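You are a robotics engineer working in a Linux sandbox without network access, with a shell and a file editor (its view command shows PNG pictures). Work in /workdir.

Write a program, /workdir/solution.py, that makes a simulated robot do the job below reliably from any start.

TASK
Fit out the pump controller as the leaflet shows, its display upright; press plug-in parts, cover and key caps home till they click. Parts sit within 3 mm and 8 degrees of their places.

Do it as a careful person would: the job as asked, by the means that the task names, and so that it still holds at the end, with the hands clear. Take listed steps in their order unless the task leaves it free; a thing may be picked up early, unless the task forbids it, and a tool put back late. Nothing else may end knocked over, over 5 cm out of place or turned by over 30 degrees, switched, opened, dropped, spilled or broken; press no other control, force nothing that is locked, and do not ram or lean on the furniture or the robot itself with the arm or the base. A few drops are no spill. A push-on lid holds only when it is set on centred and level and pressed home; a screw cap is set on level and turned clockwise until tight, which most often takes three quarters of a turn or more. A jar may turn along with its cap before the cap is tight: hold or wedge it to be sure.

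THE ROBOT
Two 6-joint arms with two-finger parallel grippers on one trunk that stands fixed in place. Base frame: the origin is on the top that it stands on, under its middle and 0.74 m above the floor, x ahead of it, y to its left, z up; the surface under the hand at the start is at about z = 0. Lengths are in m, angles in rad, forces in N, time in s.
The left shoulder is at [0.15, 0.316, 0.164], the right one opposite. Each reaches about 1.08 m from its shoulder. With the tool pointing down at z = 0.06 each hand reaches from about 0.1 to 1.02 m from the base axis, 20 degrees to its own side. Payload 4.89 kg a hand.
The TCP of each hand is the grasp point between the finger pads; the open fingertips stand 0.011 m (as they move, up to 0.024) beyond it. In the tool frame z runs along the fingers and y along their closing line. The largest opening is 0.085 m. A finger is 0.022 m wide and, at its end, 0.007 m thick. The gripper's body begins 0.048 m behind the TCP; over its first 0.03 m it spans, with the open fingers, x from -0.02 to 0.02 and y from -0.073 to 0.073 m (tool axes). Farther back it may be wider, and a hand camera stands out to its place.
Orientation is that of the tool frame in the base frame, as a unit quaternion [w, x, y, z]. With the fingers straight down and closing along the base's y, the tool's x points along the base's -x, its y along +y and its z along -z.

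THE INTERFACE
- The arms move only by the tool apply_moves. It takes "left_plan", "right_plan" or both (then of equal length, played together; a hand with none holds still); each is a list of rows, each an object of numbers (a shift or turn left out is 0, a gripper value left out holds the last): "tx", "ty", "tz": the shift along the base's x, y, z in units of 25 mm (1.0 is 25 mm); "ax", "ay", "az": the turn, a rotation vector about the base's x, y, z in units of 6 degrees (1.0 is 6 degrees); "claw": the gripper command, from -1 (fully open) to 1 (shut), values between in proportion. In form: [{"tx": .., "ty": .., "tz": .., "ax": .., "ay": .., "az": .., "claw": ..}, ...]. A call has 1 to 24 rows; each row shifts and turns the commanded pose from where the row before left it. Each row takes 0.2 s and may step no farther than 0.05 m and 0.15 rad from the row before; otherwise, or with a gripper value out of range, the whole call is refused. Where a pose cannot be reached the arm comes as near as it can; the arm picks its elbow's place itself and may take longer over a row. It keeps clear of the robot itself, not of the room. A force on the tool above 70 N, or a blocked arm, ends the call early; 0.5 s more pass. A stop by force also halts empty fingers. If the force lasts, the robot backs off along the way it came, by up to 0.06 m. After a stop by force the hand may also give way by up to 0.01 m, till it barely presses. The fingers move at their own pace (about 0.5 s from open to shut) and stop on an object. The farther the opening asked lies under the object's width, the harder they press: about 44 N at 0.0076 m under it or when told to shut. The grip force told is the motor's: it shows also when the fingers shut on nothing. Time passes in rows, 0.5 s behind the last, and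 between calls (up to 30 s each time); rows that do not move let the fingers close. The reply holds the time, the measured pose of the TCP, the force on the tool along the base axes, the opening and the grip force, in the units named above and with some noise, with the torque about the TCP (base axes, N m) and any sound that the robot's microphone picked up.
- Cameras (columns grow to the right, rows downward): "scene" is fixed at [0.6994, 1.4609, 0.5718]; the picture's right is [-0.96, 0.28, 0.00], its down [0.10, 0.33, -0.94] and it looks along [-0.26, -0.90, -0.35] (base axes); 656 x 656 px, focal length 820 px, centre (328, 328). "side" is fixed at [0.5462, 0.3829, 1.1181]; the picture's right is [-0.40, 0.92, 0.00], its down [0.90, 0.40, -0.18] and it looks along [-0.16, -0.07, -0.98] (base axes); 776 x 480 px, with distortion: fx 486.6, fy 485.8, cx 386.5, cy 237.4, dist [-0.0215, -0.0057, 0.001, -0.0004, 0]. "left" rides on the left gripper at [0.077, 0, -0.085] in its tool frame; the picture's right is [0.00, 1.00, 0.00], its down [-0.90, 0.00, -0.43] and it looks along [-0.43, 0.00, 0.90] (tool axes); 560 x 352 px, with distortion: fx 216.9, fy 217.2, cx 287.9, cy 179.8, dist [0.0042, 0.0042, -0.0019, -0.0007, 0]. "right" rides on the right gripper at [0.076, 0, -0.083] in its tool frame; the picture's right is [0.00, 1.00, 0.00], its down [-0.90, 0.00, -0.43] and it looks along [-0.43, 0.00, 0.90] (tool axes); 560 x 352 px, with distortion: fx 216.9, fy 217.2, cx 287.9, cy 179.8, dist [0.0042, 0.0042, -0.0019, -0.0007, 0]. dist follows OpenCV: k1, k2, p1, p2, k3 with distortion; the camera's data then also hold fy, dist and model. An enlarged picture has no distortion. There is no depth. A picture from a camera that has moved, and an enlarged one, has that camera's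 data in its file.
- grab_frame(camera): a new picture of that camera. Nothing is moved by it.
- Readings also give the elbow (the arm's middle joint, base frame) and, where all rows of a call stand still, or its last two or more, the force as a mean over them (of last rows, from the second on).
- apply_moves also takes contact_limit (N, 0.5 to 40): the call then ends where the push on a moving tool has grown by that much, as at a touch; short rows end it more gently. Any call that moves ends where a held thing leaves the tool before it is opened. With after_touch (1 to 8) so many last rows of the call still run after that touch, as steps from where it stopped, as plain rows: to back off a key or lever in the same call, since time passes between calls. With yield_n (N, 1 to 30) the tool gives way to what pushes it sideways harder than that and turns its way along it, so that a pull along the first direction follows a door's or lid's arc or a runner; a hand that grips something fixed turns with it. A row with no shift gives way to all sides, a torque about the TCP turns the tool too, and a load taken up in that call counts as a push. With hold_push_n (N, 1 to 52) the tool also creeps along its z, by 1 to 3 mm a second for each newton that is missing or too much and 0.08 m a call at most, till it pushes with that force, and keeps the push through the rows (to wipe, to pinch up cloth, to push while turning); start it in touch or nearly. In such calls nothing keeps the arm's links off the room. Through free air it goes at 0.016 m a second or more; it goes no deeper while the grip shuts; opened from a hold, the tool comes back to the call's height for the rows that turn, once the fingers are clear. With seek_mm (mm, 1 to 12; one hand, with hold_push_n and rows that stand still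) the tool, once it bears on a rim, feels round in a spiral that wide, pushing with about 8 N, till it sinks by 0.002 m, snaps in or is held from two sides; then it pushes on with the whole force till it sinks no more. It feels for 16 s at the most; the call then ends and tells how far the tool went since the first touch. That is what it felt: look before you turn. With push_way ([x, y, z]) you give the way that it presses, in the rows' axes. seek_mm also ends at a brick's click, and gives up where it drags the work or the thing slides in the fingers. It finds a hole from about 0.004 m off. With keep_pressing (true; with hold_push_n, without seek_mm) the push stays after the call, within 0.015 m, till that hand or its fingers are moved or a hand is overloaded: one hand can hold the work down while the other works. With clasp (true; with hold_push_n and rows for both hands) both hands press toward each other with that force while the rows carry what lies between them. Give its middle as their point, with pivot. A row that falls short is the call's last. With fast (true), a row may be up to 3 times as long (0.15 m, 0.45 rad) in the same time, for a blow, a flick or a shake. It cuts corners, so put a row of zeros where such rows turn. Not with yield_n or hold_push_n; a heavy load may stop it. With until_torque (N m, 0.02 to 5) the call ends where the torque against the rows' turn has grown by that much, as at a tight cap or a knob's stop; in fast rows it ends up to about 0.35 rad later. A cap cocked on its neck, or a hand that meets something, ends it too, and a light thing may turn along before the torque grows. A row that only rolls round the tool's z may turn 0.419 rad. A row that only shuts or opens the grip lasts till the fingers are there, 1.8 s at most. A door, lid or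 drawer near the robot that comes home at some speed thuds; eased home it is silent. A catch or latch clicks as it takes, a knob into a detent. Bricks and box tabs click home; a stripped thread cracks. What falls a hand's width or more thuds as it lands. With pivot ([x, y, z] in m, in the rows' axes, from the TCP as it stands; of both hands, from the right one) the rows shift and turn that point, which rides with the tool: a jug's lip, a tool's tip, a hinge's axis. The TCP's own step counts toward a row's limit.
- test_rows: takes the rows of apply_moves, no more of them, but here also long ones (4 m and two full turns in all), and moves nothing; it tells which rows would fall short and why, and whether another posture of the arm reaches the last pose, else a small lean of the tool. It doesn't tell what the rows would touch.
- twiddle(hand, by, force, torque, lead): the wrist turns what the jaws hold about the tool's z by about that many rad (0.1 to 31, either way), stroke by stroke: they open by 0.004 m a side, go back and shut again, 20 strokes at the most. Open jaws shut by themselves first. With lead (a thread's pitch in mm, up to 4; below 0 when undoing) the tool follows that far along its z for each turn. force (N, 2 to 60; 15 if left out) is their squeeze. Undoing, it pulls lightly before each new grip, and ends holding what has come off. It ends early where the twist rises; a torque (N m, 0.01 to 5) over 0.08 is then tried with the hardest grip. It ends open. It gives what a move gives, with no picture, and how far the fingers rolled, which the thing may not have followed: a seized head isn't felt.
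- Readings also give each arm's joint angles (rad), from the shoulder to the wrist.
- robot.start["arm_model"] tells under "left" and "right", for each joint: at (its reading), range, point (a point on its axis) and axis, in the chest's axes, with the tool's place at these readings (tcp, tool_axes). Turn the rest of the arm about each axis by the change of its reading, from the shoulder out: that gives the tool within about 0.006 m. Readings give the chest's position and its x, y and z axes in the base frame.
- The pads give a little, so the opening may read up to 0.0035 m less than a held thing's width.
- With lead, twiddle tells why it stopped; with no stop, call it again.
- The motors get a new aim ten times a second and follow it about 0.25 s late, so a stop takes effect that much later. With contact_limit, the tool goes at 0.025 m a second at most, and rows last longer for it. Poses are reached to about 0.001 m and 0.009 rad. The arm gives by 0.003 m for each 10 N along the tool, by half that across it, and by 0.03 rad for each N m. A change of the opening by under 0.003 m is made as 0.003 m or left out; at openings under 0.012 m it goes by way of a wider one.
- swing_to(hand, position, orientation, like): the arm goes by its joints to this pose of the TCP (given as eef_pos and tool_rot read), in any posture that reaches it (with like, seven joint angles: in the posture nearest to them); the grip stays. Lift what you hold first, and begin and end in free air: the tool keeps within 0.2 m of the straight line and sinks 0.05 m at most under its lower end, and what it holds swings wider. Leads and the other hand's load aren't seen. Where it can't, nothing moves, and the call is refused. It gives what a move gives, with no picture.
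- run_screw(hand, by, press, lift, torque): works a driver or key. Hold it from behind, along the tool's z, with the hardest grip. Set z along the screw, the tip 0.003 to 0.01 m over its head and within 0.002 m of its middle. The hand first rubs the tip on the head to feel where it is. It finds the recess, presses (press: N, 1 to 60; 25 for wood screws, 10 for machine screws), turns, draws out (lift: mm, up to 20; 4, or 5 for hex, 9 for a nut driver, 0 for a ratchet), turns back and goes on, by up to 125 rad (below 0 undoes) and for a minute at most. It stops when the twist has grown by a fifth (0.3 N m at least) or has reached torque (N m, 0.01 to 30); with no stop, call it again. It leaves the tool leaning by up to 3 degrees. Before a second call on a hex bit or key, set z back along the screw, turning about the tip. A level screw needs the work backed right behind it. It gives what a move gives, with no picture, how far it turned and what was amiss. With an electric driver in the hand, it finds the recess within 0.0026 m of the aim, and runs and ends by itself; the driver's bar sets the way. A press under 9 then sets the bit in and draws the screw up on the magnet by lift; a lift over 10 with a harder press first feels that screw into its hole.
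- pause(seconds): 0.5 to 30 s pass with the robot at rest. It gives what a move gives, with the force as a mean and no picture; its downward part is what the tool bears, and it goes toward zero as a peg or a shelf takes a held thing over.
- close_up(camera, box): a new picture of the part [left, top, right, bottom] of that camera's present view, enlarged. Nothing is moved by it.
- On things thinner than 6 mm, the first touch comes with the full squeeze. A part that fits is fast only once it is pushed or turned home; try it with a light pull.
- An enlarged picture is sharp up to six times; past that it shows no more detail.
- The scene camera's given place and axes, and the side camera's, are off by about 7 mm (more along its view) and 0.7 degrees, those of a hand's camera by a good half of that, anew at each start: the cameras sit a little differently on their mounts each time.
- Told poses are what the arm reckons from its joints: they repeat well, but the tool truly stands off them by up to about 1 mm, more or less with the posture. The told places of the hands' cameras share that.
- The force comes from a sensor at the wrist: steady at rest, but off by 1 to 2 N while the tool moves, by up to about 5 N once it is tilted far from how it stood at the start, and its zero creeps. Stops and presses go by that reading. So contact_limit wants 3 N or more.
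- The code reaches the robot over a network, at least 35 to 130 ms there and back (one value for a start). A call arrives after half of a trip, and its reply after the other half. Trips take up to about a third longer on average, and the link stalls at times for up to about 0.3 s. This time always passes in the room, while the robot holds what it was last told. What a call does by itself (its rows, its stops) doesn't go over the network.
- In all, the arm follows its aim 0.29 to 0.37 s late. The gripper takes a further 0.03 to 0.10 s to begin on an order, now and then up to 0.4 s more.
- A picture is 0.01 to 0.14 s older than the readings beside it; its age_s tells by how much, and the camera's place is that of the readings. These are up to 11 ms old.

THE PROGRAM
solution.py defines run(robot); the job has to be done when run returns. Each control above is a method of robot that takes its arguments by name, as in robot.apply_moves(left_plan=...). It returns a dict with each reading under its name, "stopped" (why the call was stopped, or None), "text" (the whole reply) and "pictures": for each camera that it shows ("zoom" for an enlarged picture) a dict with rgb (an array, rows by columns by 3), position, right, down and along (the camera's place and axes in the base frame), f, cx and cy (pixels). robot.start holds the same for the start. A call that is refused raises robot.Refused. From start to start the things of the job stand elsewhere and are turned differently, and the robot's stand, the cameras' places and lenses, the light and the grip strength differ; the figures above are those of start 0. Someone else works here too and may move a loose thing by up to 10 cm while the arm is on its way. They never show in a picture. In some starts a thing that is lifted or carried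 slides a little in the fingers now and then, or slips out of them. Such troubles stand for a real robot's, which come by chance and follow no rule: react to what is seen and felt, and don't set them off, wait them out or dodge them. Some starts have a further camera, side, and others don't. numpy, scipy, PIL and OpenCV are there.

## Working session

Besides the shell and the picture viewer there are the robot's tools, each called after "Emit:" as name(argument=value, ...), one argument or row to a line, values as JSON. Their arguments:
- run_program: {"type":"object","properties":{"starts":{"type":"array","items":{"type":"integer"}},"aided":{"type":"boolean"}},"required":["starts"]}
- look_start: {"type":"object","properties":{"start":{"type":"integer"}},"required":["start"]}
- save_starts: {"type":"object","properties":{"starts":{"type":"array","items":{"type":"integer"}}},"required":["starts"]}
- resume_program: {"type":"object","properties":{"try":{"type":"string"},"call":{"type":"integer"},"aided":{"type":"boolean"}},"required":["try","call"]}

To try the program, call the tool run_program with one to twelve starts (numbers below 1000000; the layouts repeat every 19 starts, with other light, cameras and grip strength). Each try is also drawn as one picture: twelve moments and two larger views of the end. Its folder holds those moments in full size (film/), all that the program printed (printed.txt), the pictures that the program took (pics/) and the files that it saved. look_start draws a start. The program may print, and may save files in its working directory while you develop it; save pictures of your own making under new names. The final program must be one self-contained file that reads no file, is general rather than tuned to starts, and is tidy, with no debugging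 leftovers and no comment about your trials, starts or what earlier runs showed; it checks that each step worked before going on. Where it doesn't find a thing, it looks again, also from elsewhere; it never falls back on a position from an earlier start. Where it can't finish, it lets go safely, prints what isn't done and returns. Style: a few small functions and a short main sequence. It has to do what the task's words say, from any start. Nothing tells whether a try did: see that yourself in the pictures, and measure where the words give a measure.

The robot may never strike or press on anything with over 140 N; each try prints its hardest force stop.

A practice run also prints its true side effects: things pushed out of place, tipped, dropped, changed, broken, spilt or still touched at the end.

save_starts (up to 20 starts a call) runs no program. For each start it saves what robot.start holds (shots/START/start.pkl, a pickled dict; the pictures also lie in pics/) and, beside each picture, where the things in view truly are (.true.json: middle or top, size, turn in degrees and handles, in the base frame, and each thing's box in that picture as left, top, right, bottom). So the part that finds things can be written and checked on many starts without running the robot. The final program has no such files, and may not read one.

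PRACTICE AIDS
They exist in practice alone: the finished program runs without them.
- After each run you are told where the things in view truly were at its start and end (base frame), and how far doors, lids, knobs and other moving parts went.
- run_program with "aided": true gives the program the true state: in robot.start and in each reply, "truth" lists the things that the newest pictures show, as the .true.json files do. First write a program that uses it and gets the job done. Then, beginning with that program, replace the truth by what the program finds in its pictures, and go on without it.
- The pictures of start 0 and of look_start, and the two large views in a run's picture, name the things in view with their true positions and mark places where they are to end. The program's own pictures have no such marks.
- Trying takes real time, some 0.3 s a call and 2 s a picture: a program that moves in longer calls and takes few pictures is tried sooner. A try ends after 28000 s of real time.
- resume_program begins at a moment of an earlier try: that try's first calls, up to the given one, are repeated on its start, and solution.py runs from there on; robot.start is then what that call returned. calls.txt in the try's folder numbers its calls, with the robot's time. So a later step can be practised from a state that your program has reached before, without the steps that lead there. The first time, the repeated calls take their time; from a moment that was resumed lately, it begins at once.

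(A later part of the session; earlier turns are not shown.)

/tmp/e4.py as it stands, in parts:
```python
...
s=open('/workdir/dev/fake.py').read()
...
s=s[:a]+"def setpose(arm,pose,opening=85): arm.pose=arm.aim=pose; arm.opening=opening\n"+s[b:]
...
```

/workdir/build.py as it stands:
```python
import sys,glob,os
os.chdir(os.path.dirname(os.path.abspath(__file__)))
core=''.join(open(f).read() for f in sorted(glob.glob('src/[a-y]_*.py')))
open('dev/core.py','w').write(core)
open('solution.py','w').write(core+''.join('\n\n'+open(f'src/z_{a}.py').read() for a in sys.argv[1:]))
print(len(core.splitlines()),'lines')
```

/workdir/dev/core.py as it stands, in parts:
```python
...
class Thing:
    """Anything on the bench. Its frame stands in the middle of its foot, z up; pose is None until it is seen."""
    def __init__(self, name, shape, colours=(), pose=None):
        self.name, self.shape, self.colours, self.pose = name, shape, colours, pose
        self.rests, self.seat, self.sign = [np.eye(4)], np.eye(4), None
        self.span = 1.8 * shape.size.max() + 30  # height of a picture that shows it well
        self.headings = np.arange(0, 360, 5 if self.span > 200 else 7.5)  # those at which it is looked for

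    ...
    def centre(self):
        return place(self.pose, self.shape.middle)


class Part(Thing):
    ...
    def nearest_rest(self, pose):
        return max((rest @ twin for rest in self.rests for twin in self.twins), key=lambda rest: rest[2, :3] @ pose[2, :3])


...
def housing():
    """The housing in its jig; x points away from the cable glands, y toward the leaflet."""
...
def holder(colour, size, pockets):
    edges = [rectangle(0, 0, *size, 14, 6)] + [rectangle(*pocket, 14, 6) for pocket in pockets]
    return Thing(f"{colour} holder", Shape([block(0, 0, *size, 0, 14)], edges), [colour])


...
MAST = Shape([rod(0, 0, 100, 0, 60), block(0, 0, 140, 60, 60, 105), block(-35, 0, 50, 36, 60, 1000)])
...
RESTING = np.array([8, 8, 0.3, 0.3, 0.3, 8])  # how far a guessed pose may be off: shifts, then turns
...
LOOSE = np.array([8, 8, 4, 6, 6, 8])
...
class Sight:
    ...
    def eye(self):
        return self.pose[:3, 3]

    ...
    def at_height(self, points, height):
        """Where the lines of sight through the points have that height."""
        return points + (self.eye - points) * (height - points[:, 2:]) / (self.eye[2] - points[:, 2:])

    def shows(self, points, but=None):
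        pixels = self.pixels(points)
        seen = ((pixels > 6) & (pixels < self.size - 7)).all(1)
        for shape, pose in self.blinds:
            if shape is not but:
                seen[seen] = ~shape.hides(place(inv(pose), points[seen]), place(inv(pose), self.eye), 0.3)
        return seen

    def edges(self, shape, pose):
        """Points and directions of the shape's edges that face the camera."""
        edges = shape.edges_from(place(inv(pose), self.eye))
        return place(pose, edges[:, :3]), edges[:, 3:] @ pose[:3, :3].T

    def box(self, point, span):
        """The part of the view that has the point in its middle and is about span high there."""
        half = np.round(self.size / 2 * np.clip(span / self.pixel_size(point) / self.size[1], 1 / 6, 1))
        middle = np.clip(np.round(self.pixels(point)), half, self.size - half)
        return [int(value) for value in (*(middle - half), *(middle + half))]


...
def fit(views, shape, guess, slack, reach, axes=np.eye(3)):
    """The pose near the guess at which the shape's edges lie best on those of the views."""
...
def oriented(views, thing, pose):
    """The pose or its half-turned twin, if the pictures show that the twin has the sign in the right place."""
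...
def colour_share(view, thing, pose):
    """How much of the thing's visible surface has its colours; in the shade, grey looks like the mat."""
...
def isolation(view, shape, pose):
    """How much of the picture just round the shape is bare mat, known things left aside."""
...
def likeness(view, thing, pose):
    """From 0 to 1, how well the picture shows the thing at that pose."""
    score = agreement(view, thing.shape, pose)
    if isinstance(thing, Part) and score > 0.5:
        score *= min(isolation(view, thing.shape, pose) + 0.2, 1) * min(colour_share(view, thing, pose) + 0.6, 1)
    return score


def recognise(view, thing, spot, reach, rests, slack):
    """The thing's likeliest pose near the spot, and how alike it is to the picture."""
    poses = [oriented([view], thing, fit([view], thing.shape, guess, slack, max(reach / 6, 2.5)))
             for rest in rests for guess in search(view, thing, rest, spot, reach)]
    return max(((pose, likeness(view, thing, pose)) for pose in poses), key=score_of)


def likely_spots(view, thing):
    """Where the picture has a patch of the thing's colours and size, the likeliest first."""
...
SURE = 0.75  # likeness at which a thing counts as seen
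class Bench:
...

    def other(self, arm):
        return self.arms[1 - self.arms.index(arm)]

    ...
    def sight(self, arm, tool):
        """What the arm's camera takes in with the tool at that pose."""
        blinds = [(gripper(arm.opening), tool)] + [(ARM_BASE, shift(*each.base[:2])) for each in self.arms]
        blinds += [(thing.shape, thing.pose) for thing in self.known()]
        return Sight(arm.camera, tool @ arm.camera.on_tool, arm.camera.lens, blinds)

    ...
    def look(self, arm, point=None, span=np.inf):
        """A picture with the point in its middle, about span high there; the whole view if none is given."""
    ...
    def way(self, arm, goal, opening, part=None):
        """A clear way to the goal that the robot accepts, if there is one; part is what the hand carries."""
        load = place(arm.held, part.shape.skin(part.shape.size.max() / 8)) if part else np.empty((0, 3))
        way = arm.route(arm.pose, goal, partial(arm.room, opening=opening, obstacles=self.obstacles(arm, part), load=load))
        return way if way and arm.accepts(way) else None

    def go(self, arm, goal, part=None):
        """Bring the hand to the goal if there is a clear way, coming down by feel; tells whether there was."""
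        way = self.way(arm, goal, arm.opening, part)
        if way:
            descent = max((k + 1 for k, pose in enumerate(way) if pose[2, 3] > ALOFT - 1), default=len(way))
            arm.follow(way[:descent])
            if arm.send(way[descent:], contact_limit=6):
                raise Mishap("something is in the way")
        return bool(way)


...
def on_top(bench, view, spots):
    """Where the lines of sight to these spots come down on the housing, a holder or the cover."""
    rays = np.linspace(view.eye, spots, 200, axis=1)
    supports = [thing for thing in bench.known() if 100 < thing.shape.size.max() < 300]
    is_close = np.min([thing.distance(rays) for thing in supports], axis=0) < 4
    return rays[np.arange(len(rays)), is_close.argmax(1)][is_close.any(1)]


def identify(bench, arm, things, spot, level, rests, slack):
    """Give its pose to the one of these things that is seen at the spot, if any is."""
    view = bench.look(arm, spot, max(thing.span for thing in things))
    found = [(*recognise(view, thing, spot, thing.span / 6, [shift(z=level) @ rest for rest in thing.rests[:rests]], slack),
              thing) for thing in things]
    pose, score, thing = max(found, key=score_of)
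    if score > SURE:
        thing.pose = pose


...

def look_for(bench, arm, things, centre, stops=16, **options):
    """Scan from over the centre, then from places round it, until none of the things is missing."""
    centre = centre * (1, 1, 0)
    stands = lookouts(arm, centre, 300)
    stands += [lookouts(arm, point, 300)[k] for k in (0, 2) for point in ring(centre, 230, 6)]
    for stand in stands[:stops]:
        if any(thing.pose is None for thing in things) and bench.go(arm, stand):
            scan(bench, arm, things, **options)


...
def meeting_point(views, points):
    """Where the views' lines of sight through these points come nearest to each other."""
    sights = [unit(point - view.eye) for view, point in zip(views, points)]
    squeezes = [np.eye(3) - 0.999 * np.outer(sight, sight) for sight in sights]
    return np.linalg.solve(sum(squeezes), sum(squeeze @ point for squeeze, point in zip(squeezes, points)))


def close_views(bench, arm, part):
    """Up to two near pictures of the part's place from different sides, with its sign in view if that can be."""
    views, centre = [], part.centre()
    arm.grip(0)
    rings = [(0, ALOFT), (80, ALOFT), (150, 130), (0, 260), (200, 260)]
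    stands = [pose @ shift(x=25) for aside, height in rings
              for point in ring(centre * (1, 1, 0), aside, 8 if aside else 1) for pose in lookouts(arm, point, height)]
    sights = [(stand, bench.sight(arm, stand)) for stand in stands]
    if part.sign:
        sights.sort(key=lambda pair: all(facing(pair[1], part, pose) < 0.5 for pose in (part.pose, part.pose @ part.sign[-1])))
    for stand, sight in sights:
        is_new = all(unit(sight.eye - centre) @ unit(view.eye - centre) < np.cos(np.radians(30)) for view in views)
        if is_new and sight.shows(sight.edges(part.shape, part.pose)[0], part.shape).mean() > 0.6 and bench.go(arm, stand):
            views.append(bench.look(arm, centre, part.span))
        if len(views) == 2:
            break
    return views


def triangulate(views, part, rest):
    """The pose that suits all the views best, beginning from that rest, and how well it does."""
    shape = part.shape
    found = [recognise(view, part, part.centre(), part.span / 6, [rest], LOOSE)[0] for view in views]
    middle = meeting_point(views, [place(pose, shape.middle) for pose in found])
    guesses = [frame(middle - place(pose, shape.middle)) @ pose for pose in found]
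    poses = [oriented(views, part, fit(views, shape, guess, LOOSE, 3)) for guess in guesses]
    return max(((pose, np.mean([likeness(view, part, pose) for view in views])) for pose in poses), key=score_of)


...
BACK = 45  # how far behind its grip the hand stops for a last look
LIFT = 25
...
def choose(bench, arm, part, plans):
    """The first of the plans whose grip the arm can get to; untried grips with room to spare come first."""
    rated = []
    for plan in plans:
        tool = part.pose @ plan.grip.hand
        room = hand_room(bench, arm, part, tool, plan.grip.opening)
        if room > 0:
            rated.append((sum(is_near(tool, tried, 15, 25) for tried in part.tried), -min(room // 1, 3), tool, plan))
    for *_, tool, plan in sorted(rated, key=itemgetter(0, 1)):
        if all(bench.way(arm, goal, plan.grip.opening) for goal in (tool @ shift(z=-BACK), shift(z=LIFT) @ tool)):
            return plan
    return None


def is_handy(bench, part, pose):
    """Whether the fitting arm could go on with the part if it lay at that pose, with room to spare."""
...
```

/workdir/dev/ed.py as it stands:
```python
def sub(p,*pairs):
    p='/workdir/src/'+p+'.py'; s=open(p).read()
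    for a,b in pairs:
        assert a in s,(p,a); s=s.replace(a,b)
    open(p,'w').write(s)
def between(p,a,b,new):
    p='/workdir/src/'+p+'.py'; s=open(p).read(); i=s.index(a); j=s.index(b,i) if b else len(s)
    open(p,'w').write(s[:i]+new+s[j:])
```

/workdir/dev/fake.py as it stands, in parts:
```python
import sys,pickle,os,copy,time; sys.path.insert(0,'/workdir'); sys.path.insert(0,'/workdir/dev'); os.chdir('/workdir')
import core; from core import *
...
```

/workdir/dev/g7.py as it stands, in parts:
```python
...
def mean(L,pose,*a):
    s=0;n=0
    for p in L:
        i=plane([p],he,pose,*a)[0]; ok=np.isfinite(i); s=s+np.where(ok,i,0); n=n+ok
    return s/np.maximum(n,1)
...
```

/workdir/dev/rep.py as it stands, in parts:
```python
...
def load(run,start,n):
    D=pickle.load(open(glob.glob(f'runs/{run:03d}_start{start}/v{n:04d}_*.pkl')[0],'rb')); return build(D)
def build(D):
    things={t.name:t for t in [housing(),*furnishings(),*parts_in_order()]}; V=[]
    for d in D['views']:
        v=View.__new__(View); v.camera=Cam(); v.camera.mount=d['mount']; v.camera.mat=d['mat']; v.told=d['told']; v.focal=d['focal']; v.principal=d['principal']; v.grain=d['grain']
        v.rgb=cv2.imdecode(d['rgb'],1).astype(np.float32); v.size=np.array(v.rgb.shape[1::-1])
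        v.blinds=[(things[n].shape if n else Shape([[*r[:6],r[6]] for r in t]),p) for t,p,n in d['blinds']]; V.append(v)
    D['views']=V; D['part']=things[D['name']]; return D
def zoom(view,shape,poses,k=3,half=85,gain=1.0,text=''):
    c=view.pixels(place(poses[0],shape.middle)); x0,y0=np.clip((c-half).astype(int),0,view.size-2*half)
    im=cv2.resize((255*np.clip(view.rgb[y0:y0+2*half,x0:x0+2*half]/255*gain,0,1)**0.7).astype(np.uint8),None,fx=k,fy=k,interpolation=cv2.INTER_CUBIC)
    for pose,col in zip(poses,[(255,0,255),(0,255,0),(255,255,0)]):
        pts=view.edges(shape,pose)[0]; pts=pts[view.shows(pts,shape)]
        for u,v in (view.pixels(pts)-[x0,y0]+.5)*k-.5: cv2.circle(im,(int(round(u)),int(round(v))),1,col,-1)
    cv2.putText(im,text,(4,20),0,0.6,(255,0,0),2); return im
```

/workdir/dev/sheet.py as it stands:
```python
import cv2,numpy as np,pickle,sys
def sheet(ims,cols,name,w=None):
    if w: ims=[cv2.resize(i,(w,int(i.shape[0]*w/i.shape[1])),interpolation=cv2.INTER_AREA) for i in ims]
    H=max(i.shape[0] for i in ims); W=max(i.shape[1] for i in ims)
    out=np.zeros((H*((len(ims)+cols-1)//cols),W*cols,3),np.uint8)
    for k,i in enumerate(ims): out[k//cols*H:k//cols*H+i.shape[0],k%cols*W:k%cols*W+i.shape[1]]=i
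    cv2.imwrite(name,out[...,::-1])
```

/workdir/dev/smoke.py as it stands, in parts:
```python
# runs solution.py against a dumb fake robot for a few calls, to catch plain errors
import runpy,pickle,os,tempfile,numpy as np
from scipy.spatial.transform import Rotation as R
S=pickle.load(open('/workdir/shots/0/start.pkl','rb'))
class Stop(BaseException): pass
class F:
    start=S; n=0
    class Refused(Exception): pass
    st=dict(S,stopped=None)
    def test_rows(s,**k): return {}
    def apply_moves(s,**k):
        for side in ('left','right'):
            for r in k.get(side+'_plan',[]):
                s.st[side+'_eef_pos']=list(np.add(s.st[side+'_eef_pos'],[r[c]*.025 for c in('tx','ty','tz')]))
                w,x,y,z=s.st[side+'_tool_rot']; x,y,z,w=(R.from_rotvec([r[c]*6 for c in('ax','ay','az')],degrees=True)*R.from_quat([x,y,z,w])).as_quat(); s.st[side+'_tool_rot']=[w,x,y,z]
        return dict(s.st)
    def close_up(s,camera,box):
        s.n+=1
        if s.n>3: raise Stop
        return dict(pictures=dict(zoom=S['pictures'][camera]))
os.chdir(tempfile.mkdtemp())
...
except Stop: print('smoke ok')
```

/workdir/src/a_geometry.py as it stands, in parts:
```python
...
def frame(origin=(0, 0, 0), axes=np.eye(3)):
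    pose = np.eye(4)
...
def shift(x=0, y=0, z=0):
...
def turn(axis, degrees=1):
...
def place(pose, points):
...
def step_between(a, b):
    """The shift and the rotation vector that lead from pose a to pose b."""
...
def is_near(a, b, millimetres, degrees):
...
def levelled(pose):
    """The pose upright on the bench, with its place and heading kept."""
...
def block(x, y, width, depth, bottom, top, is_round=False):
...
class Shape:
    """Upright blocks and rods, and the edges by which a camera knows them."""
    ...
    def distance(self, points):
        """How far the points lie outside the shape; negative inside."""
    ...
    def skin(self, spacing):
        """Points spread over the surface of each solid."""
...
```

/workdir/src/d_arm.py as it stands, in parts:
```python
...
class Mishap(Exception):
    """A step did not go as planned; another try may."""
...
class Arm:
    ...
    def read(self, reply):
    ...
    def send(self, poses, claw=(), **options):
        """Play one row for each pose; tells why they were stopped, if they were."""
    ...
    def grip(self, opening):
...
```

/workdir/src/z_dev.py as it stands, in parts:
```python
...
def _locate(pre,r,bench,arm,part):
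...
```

```bash
cd /workdir; cat > /tmp/e1.py <<'E'
import sys; sys.path.insert(0,'/workdir/dev')
from ed import *
sub('b_things',
("self.rests, self.seat, self.sign = [np.eye(4)], np.eye(4), None","self.rests, self.seat, self.sign, self.pockets = [np.eye(4)], np.eye(4), None, []"),
('''    return Thing(f"{colour} holder", Shape([block(0, 0, *size, 0, 14)], edges), [colour])
''','''    thing = Thing(f"{colour} holder", Shape([block(0, 0, *size, 0, 14)], edges), [colour])
    thing.pockets = [(np.array([x, y, 4]), np.sort(mouth)) for x, y, *mouth in pockets]
    return thing
'''))
sub('c_vision',
('''    def box(self''','''    def share_in_view(self, shape, pose):
        """How much of the shape's near side is in the picture and hidden by nothing."""
        return self.shows(self.edges(shape, pose)[0], shape).mean()

    def box(self'''),
('''        score *= min(isolation(view, thing.shape, pose) + 0.2, 1) * min(colour_share(view, thing, pose) + 0.6, 1)
''','''        shares = view.share_in_view(thing.shape, pose), isolation(view, thing.shape, pose), colour_share(view, thing, pose)
        score *= np.minimum(np.add(shares, (0.35, 0.2, 0.45)), 1).prod()
'''))
between('e_bench','def identify','def look_for','''def pockets_for(bench, thing):
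    """The floors of those pockets in the holders that suit the thing's foot."""
    foot = np.sort(2 * thing.shape.halves[0, :2])
    return [place(holder.pose, floor) for holder in bench.known() for floor, mouth in holder.pockets
            if norm(mouth - foot - 1.5) < 1]


def can_lie(bench, part, pose):
    """Whether the part could be at that pose: in its seat or a pocket, or else borne by something and sunk into nothing."""
    foot = place(pose, part.shape.middle) - part.shape.middle
    nests = [(bench.housing.pose @ part.seat)[:3, 3], *pockets_for(bench, part)]
    points = place(pose, part.shape.skin(part.shape.size.max() / 6))
    gap = min(points[:, 2].min(), *(thing.distance(points).min() for thing in bench.known(part)))
    return abs(gap) < 4 or abs(pose[2, 2]) > 0.9 and cdist([foot], nests).min() < 12


def identify(bench, arm, things, spot, level, rests, slack):
    """Give its pose to the one of these things that is seen at the spot, if any is."""
    view = bench.look(arm, spot, max(thing.span for thing in things))
    found = [(*recognise(view, thing, spot, thing.span / 6, [shift(z=level) @ rest for rest in thing.rests[:rests]], slack),
              thing) for thing in things]
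    pose, score, thing = max(found, key=score_of)
    if score > SURE and (thing not in bench.parts or can_lie(bench, thing, pose)):
        thing.pose = pose


def scan(bench, arm, things, rests=2, slack=RESTING, on_others=False):
    """Look for those of the things that are missing, from where the hand is; if asked, on top of other things too."""
    wide = bench.look(arm)
    for thing in sorted(things, key=lambda thing: (-thing.shape.size.prod(), "grey" in thing.colours)):
        if thing.pose is not None:
            continue
        wide.blinds = bench.sight(arm, arm.pose).blinds
        spots = likely_spots(wide, thing)
        is_bare = wide.shows(wide.at_height(spots, 3))
        places = [(spot, 0) for spot in spots[is_bare][:4]]
        places += [(floor + 12 * Z, floor[2]) for floor in pockets_for(bench, thing) if wide.shows(floor[None] + 20 * Z)]
        places += [(spot, spot[2] - 6) for spot in on_top(bench, wide, spots[~is_bare])[:4]] if on_others else []
        for spot, level in places:
            rivals = [other for other in things if other.pose is None and set(other.colours) & set(thing.colours)
                      and 0.5 < other.span / thing.span < 2]
            if thing.pose is None:
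                identify(bench, arm, rivals, spot, level, rests, slack)


''')
sub('e_bench',
("pose @ shift(x=25) for","pose @ shift(x=10) for"),
("sight.shows(sight.edges(part.shape, part.pose)[0], part.shape).mean() > 0.6","sight.share_in_view(part.shape, part.pose) > 0.6"),
('''            if arm.send(way[descent:], contact_limit=6):
                raise Mishap("something is in the way")''','''            if stop := arm.send(way[descent:], contact_limit=6):
                raise Mishap(stop)'''))
between('e_bench','def triangulate',None,'''def sightings(views, part, rest):
    """Rough poses like that rest, one from each view, moved to where their lines of sight meet."""
    poses = [recognise(view, part, part.centre(), part.span / 6, [rest], LOOSE)[0] for view in views]
    middles = [place(pose, part.shape.middle) for pose in poses]
    return [frame(meeting_point(views, middles) - middle) @ pose for middle, pose in zip(middles, poses)]


def best_pose(bench, views, part, guesses):
    """The possible pose near one of the guesses that suits all the views best, and how well it does."""
    poses = [oriented(views, part, fit(views, part.shape, guess, LOOSE, 3)) for guess in guesses]
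    scores = [can_lie(bench, part, pose) * np.mean([likeness(view, part, pose) for view in views]) for pose in poses]
    return max(zip(poses, scores), key=score_of)


def locate(bench, arm, part):
    """Measure the part's pose from close by; tells whether it is still about where it was."""
    views = close_views(bench, arm, part)
    if len(views) < 2:
        return True
    guesses = [part.pose, *sightings(views, part, shift(*-part.centre()[:2]) @ part.pose)]
    pose, score = best_pose(bench, views, part, guesses)
    if score < 0.9:
        others = [guess for rest in part.rests for guess in sightings(views, part, rest)]
        pose, score = best_pose(bench, views, part, guesses + others)
    if score < SURE:
        return False
    rest, middle = part.nearest_rest(pose), frame(part.shape.middle)
    flat = levelled(pose @ inv(rest)) @ rest
    part.pose = flat if is_near(flat @ middle, pose @ middle, 2.5, 5) else pose
    return True
''')
sub('f_job',('''    for *_, tool, plan in sorted(rated, key=itemgetter(0, 1)):
        if all(bench.way(arm, goal, plan.grip.opening) for goal in (tool @ shift(z=-BACK), shift(z=LIFT) @ tool)):
            return plan
    return None
''','''    for *_, tool, plan in sorted(rated, key=itemgetter(0, 1)):
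        if len(barred) < 10 and not any(is_near(tool, other, 15, 15) for other in barred):
            if all(bench.way(arm, goal, plan.grip.opening) for goal in (tool @ shift(z=-BACK), shift(z=LIFT) @ tool)):
                return plan
            barred.append(tool)
    return None
'''),('''    rated = []
    for plan in plans:''','''    rated, barred = [], []
    for plan in plans:'''))
E
python3 /tmp/e1.py; python3 build.py dev; python3 dev/smoke.py
cat > dev/t2.py <<'E'
# regression of locate on dumped views
from rep import *
class B:
    def __init__(s,D):
        v=D['views'][0]; s.T=[]; s.housing=Thing('housing',MAST,pose=shift(x=9999))
        names={id(t.shape):t for t in []}
        for shape,pose in v.blinds[3:]:
            if shape is not D['part'].shape: s.T.append(Thing('x',shape,pose=pose))
    def known(s,but=None): return s.T
fs=sorted(glob.glob('runs/01[78]*/v*_locate.pkl'))[int(sys.argv[1])::2]; n=0
for f in fs:
    D=build(pickle.load(open(f,'rb'))); p=D['part']
    if len(D['views'])<2: continue
    core.close_views=lambda *a:D['views']; p.pose=D['guess']; old=not np.allclose(D['pose'],D['guess'])
    ok=locate(B(D),None,p); n+=1
    d=min((norm(step_between(p.pose@t@frame(p.shape.middle),D['pose']@frame(p.shape.middle))[0]),norm(step_between(p.pose@t,D['pose'])[1])) [::-1] for t in p.twins)
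    if ok!=old or d[1]>1 or d[0]>9: print(f[5:],p.name,'old',old,'new',ok,np.round(d,1),[round(float(likeness(v,p,p.pose)),2) for v in D['views']],[round(float(likeness(v,p,D['pose'])),2) for v in D['views']],flush=True)
print(n)
E
cd dev; export OMP_NUM_THREADS=1; timeout 570 python3 t2.py 0 > /tmp/t20.txt 2>&1 & timeout 570 python3 t2.py 1 > /tmp/t21.txt 2>&1; wait; cat /tmp/t20.txt /tmp/t21.txt
```

```text
1453 lines
end 0.0 14 2
smoke ok
017_start0/v0194_locate.pkl display old True new False [15.2 79.7] [0.35, 0.23] [0.8, 0.74]
017_start1/v0150_locate.pkl yellow fuse old True new False [0.2 0.9] [0.73, 0.73] [0.94, 0.93]
017_start14/v0201_locate.pkl yellow key cap old True new True [180.   0.] [0.94, 0.79] [0.94, 0.77]
017_start14/v0207_locate.pkl yellow key cap old True new True [180.   0.] [0.93, 0.93] [0.92, 0.93]
017_start14/v0213_locate.pkl yellow key cap old True new True [180.   0.] [0.94, 0.84] [0.9, 0.83]
018_start1/v0503_locate.pkl white key cap old True new False [90.8 17.7] [0.47, 0.42] [0.56, 0.47]
018_start4/v0059_locate.pkl grey plug old False new True [0.6 0.9] [0.87, 0.93] [0.49, 0.64]
018_start6/v0060_locate.pkl grey plug old False new True [6.3 0.9] [0.99, 0.99] [0.62, 0.67]
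018_start7/v0051_locate.pkl grey plug old False new True [3.1 0.8] [0.75, 0.99] [0.64, 0.75]
224
017_start0/v0214_locate.pkl black key cap old True new True [179.7   0.1] [0.79, 0.9] [0.85, 0.86]
017_start0/v0221_locate.pkl black key cap old True new True [180.   0.] [0.92, 0.96] [0.92, 0.96]
017_start0/v0246_locate.pkl white key cap old True new True [180.   0.] [0.8, 0.94] [0.83, 0.94]
017_start14/v0204_locate.pkl yellow key cap old True new True [180.   0.] [0.94, 0.93] [0.94, 0.91]
017_start14/v0210_locate.pkl yellow key cap old True new True [180.   0.] [0.92, 1.0] [0.9, 1.0]
017_start2/v0183_locate.pkl white key cap old True new True [180.   0.] [0.94, 0.97] [0.94, 0.97]
018_start4/v0063_locate.pkl grey plug old False new True [2.2 1.1] [0.98, 0.96] [0.77, 0.78]
018_start6/v0056_locate.pkl grey plug old False new True [0.9 0.4] [0.92, 0.99] [0.91, 0.96]
018_start6/v0076_locate.pkl grey plug old False new True [2.1 1.6] [0.93, 0.93] [0.45, 0.68]
018_start6/v0173_locate.pkl black relay old True new True [179.7   9.5] [1.0, 0.79] [0.88, 0.6]
018_start7/v0047_locate.pkl grey plug old False new True [0.4 0.3] [0.87, 0.89] [0.83, 0.96]
018_start7/v0058_locate.pkl grey plug old True new True [84.3  5.3] [0.81, 0.67] [0.75, 0.9]
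233
```

```bash
cd /workdir; grep -A4 "#172'" runs/018_start6/log.txt | cut -c1-220; grep -B1 -A12 "#46'" runs/018_start7/log.txt | grep -v "identify.* no"| cut -c1-220; grep -B3 -A3 "#149'" runs/017_start1/log.txt | cut -c1-220;  grep -B3 -A3 "#193'" runs/017_start0/log.txt | cut -c1-220
cat > dev/t3.py <<'E'
from rep import *
exec(open('dev/t2.py').read().split('fs=')[0].split('from rep import *')[1])
ims=[]
for a in sys.argv[1:]:
    r,s,n=map(int,a.split(':')); D=load(r,s,n); p=D['part']; core.close_views=lambda *a:D['views']; p.pose=D['guess']; b=B(D); ok=locate(b,None,p)
    pts=place(D['pose'],p.shape.skin(3)); print(a,ok,can_lie(b,p,D['pose']),pts[:,2].min().round(1),[(t.shape.size.round().tolist(),t.distance(pts).min().round(1)) for t in b.T if t.distance(pts).min()<5])
    ims+=[zoom(v,p.shape,[D['pose'],p.pose],k=2,half=95,text=a) for v in D['views']]
cv2.imwrite('v/a.jpg',np.vstack([np.hstack(ims[i:i+4]) for i in range(0,len(ims),4)])[...,::-1])
E
python3 dev/t3.py 17:0:194 17:1:150 18:6:173 18:7:58
```

```text
[870|653] locate black relay left True ['#172', '#173'] [0.88, 0.71] (556.1,175.1,42.5) -z off=0.3 yaw=-149.7 moved [-0.0, 0.3, 42.8] [-90.5, 155.5, -0.6]
[870|653] seating_plan black relay left False 0.0s
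[889|664] take black relay left #174 a=0.68 seen [0.1, 0.2, -0.1] [0.0, -0.0, -0.0] width 28.8/29/41 tool (538.9,167.5,66.2) -z off=35.0 yaw=-149.8 held [-0.3, 0.1, 0.5] [0.3, -0.0, -0.2]
[899|669] hold True #175 a=0.87 slid [0.1, 0.0, 0.1] [-0.1, -0.0, 0.1] w=28.8
[905|672]   send {'contact_limit': 3} stopped:  the force on the tool changed by as much as  heard: None F [1.1, 0.9, -3.6] part in housing (-74.5,134.7,7.9) +x off=0.0 yaw=-165.4 []
[229|177] put grey plug (406.1,390.3,0.0) +z off=0.1 yaw=60.0
[237|184] locate grey plug left False ['#46', '#47'] [0.97, 0.98] (406.1,390.3,0.0) +z off=0.1 yaw=60.0 moved [0.0, 0.0, 0.0] [0.0, 0.0, 0.0]
[244|187] wide #48 left (406.0,389.5,300.2) -z off=0.1 yaw=145.4
[244|188] identify #49 OK [('grey plug', 0.97)] (404.6,390.4,-0.7) +z off=3.1 yaw=59.7 1.3s
[253|195] locate grey plug left False ['#50', '#51'] [0.72, 0.74] (404.6,390.4,-0.7) +z off=3.1 yaw=59.7 moved [0.0, 0.0, 0.0] [0.0, 0.0, 0.0]
[260|198] wide #52 left (407.0,229.8,300.3) -z off=0.2 yaw=-148.6
[260|199] identify #53 OK [('cover', 0.95)] (402.9,-104.6,-0.5) +z off=0.2 yaw=128.9 0.4s
[260|200] identify #54 OK [('capacitor', 0.94), ('white key cap', 0.5), ('grey plug', 0.49)] (398.3,76.1,0.8) +z off=0.1 yaw=-59.6 2.3s
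[260|201] identify #55 OK [('grey plug', 0.88), ('white key cap', 0.75)] (405.5,391.0,-0.8) +z off=0.9 yaw=150.6 1.9s
[260|202] identify #56 OK [('white key cap', 1.0)] (259.0,185.4,7.7) +x off=0.7 yaw=100.1 0.6s
[274|209] locate grey plug left True ['#57', '#58'] [0.73, 0.89] (406.3,391.2,-5.2) +z off=2.2 yaw=53.4 moved [0.8, 0.2, -4.4] [1.4, 3.1, -97.1]
[295|221] take grey plug left #59 a=0.99 seen [1.1, -1.6, 0.0] [-0.0, -0.0, 6.9] width 14.1/14/26 tool (410.1,387.8,59.3) -z off=2.2 yaw=150.5 held [1.2, 0.0, -0.5] [-0.1, -0.1, 0.1]
[299|225] hold True #60 a=0.97 slid [-1.1, 0.0, -0.5] [0.0, 0.0, -0.0] w=14.1
[299|226] housing #61 [-0.3, -0.5, 0.0] [0.0, 0.0, 0.0]
[832|627] housing #147 [0.2, 0.2, 0.0] [0.0, 0.0, -0.0]
[832|628] proud #148 -0.25099984217174054 a=0.90 
[832|628] DONE black relay cpu 63
[840|635] locate yellow fuse left True ['#149', '#150'] [0.94, 0.9] (629.6,278.6,6.0) +x off=0.0 yaw=171.9 moved [-0.9, -0.1, 0.0] [-0.0, 0.0, -0.2]
[840|635] seating_plan yellow fuse left False 0.0s
[852|645] take yellow fuse left #151 a=0.99 seen [0.2, 0.2, -0.0] [-0.0, 0.0, -0.5] width 24.7/25/37 tool (618.0,283.8,52.4) -z off=10.3 yaw=-98.8 held [-0.2, 0.0, -0.5] [0.1, -0.3, -0.2]
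[856|648] hold True #152 a=1.00 slid [0.1, 0.0, 0.1] [0.1, -0.0, 0.1] w=24.7
[1107|815] locate display left True ['#190', '#191'] [0.99, 1.0] (489.4,129.5,0.0) +z off=0.0 yaw=-120.1 moved [-0.4, 0.2, -0.1] [-0.1, -0.2, -0.2]
[1120|825] take display left #192 a=1.00 seen [0.1, 0.2, -0.1] [0.0, 0.0, 0.3] width 30.0/30/42 tool (488.8,129.4,67.1) -z off=0.2 yaw=150.2 held [-0.4, 0.1, -0.3] [-0.2, 0.1, 0.0]
[1122|827]   send {} stopped: the held thing left the tool; the commanded p heard: None F [0.4, -0.6, -1.1] part in housing (31.4,84.7,76.9) +z off=0.4 yaw=46.6 []
[1134|837] locate display left True ['#193', '#194'] [0.8, 0.73] (463.3,138.2,0.0) +z off=0.0 yaw=-103.4 moved [18.9, -9.2, -76.9] [0.2, 0.3, -15.2]
[1149|847] take display left #195 a=1.00 seen [2.8, 0.1, -0.0] [0.0, 0.0, -0.1] width 30.0/30/42 tool (466.6,139.5,67.7) -z off=0.3 yaw=166.3 held [0.2, -0.1, -0.2] [0.2, -0.1, -0.1]
[1152|850] hold True #196 a=0.97 slid [-0.2, 0.2, -0.1] [0.0, 0.0, 0.0] w=30.0
[1152|851] housing #197 [-0.6, 0.6, 0.0] [0.0, 0.0, -0.2]
17:0:194 False True 0.0 [([206.0, 146.0, 52.0], np.float64(2.6))]
17:1:150 False True 0.0 [([12.0, 12.0, 26.0], np.float64(-4.8))]
18:6:173 True False 9.4 []
18:7:58 True False -5.4 []
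```

View /workdir/v/a.jpg

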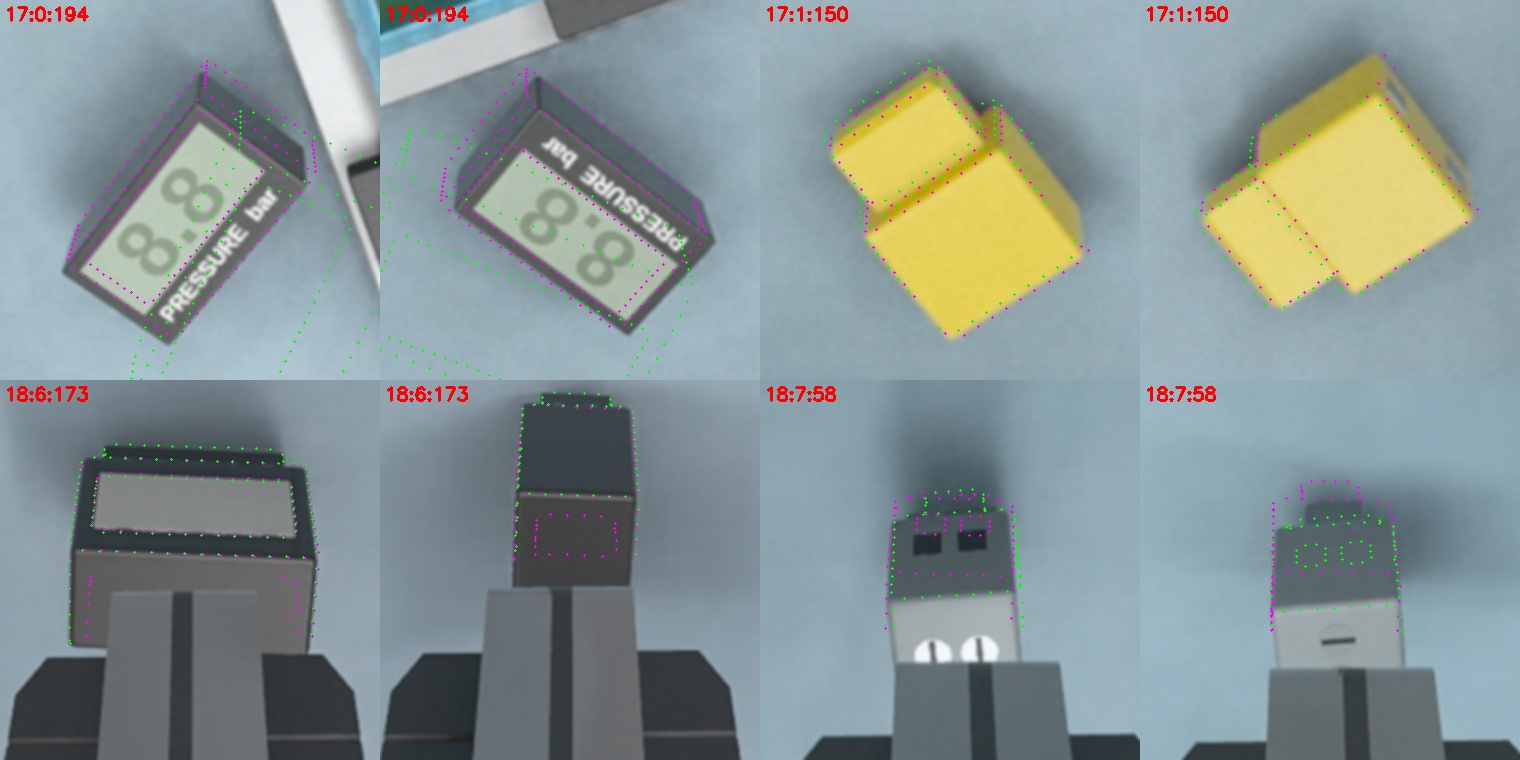

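```bash
cd /workdir; cat > /tmp/e1.py <<'E'
import sys; sys.path.insert(0,'/workdir/dev')
from ed import *
between('e_bench','def can_lie','def identify','''def can_lie(bench, part, pose):
    """Whether the part could be at that pose: in its seat or a pocket, or else borne by something and not sunk in."""
    foot = place(pose, part.shape.middle) - part.shape.middle
    if abs(pose[2, 2]) > 0.9 and cdist([foot], [(bench.housing.pose @ part.seat)[:3, 3], *pockets_for(bench, part)]).min() < 12:
        return True
    points = place(pose, part.shape.skin(part.shape.size.max() / 6))
    firm, any_other = (min(points[:, 2].min(), *(thing.distance(points).min() for thing in things))
                       for things in (bench.large(part), bench.known(part)))
    return firm > -4 and any_other < 4


''')
sub('e_bench',('''    def other(self''','''    def large(self, but=None):
        return [thing for thing in self.known(but) if thing.shape.size.max() > 100]

    def other(self'''),
("supports = [thing for thing in bench.known() if 100 < thing.shape.size.max() < 300]","supports = [thing for thing in bench.large() if thing.shape.size.max() < 300]"),
("guesses + others)","[pose, pose @ turn(Z, 90), *others])"))
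E
python3 /tmp/e1.py; python3 build.py dev; python3 dev/smoke.py; python3 dev/t3.py 17:0:194 17:1:150 18:6:173 18:7:58
```

```text
1458 lines
end 0.0 14 1
smoke ok
Traceback (most recent call last):
  File "/workdir/dev/t3.py", line 5, in <module>
    r,s,n=map(int,a.split(':')); D=load(r,s,n); p=D['part']; core.close_views=lambda *a:D['views']; p.pose=D['guess']; b=B(D); ok=locate(b,None,p)
                                                                                                                                  ~~~~~~^^^^^^^^^^
  File "/workdir/dev/core.py", line 1081, in locate
    pose, score = best_pose(bench, views, part, guesses)
                  ~~~~~~~~~^^^^^^^^^^^^^^^^^^^^^^^^^^^^^
  File "/workdir/dev/core.py", line 1071, in best_pose
    scores = [can_lie(bench, part, pose) * np.mean([likeness(view, part, pose) for view in views]) for pose in poses]
              ~~~~~~~^^^^^^^^^^^^^^^^^^^
  File "/workdir/dev/core.py", line 923, in can_lie
    for things in (bench.large(part), bench.known(part)))
                   ^^^^^^^^^^^
AttributeError: 'B' object has no attribute 'large'
```

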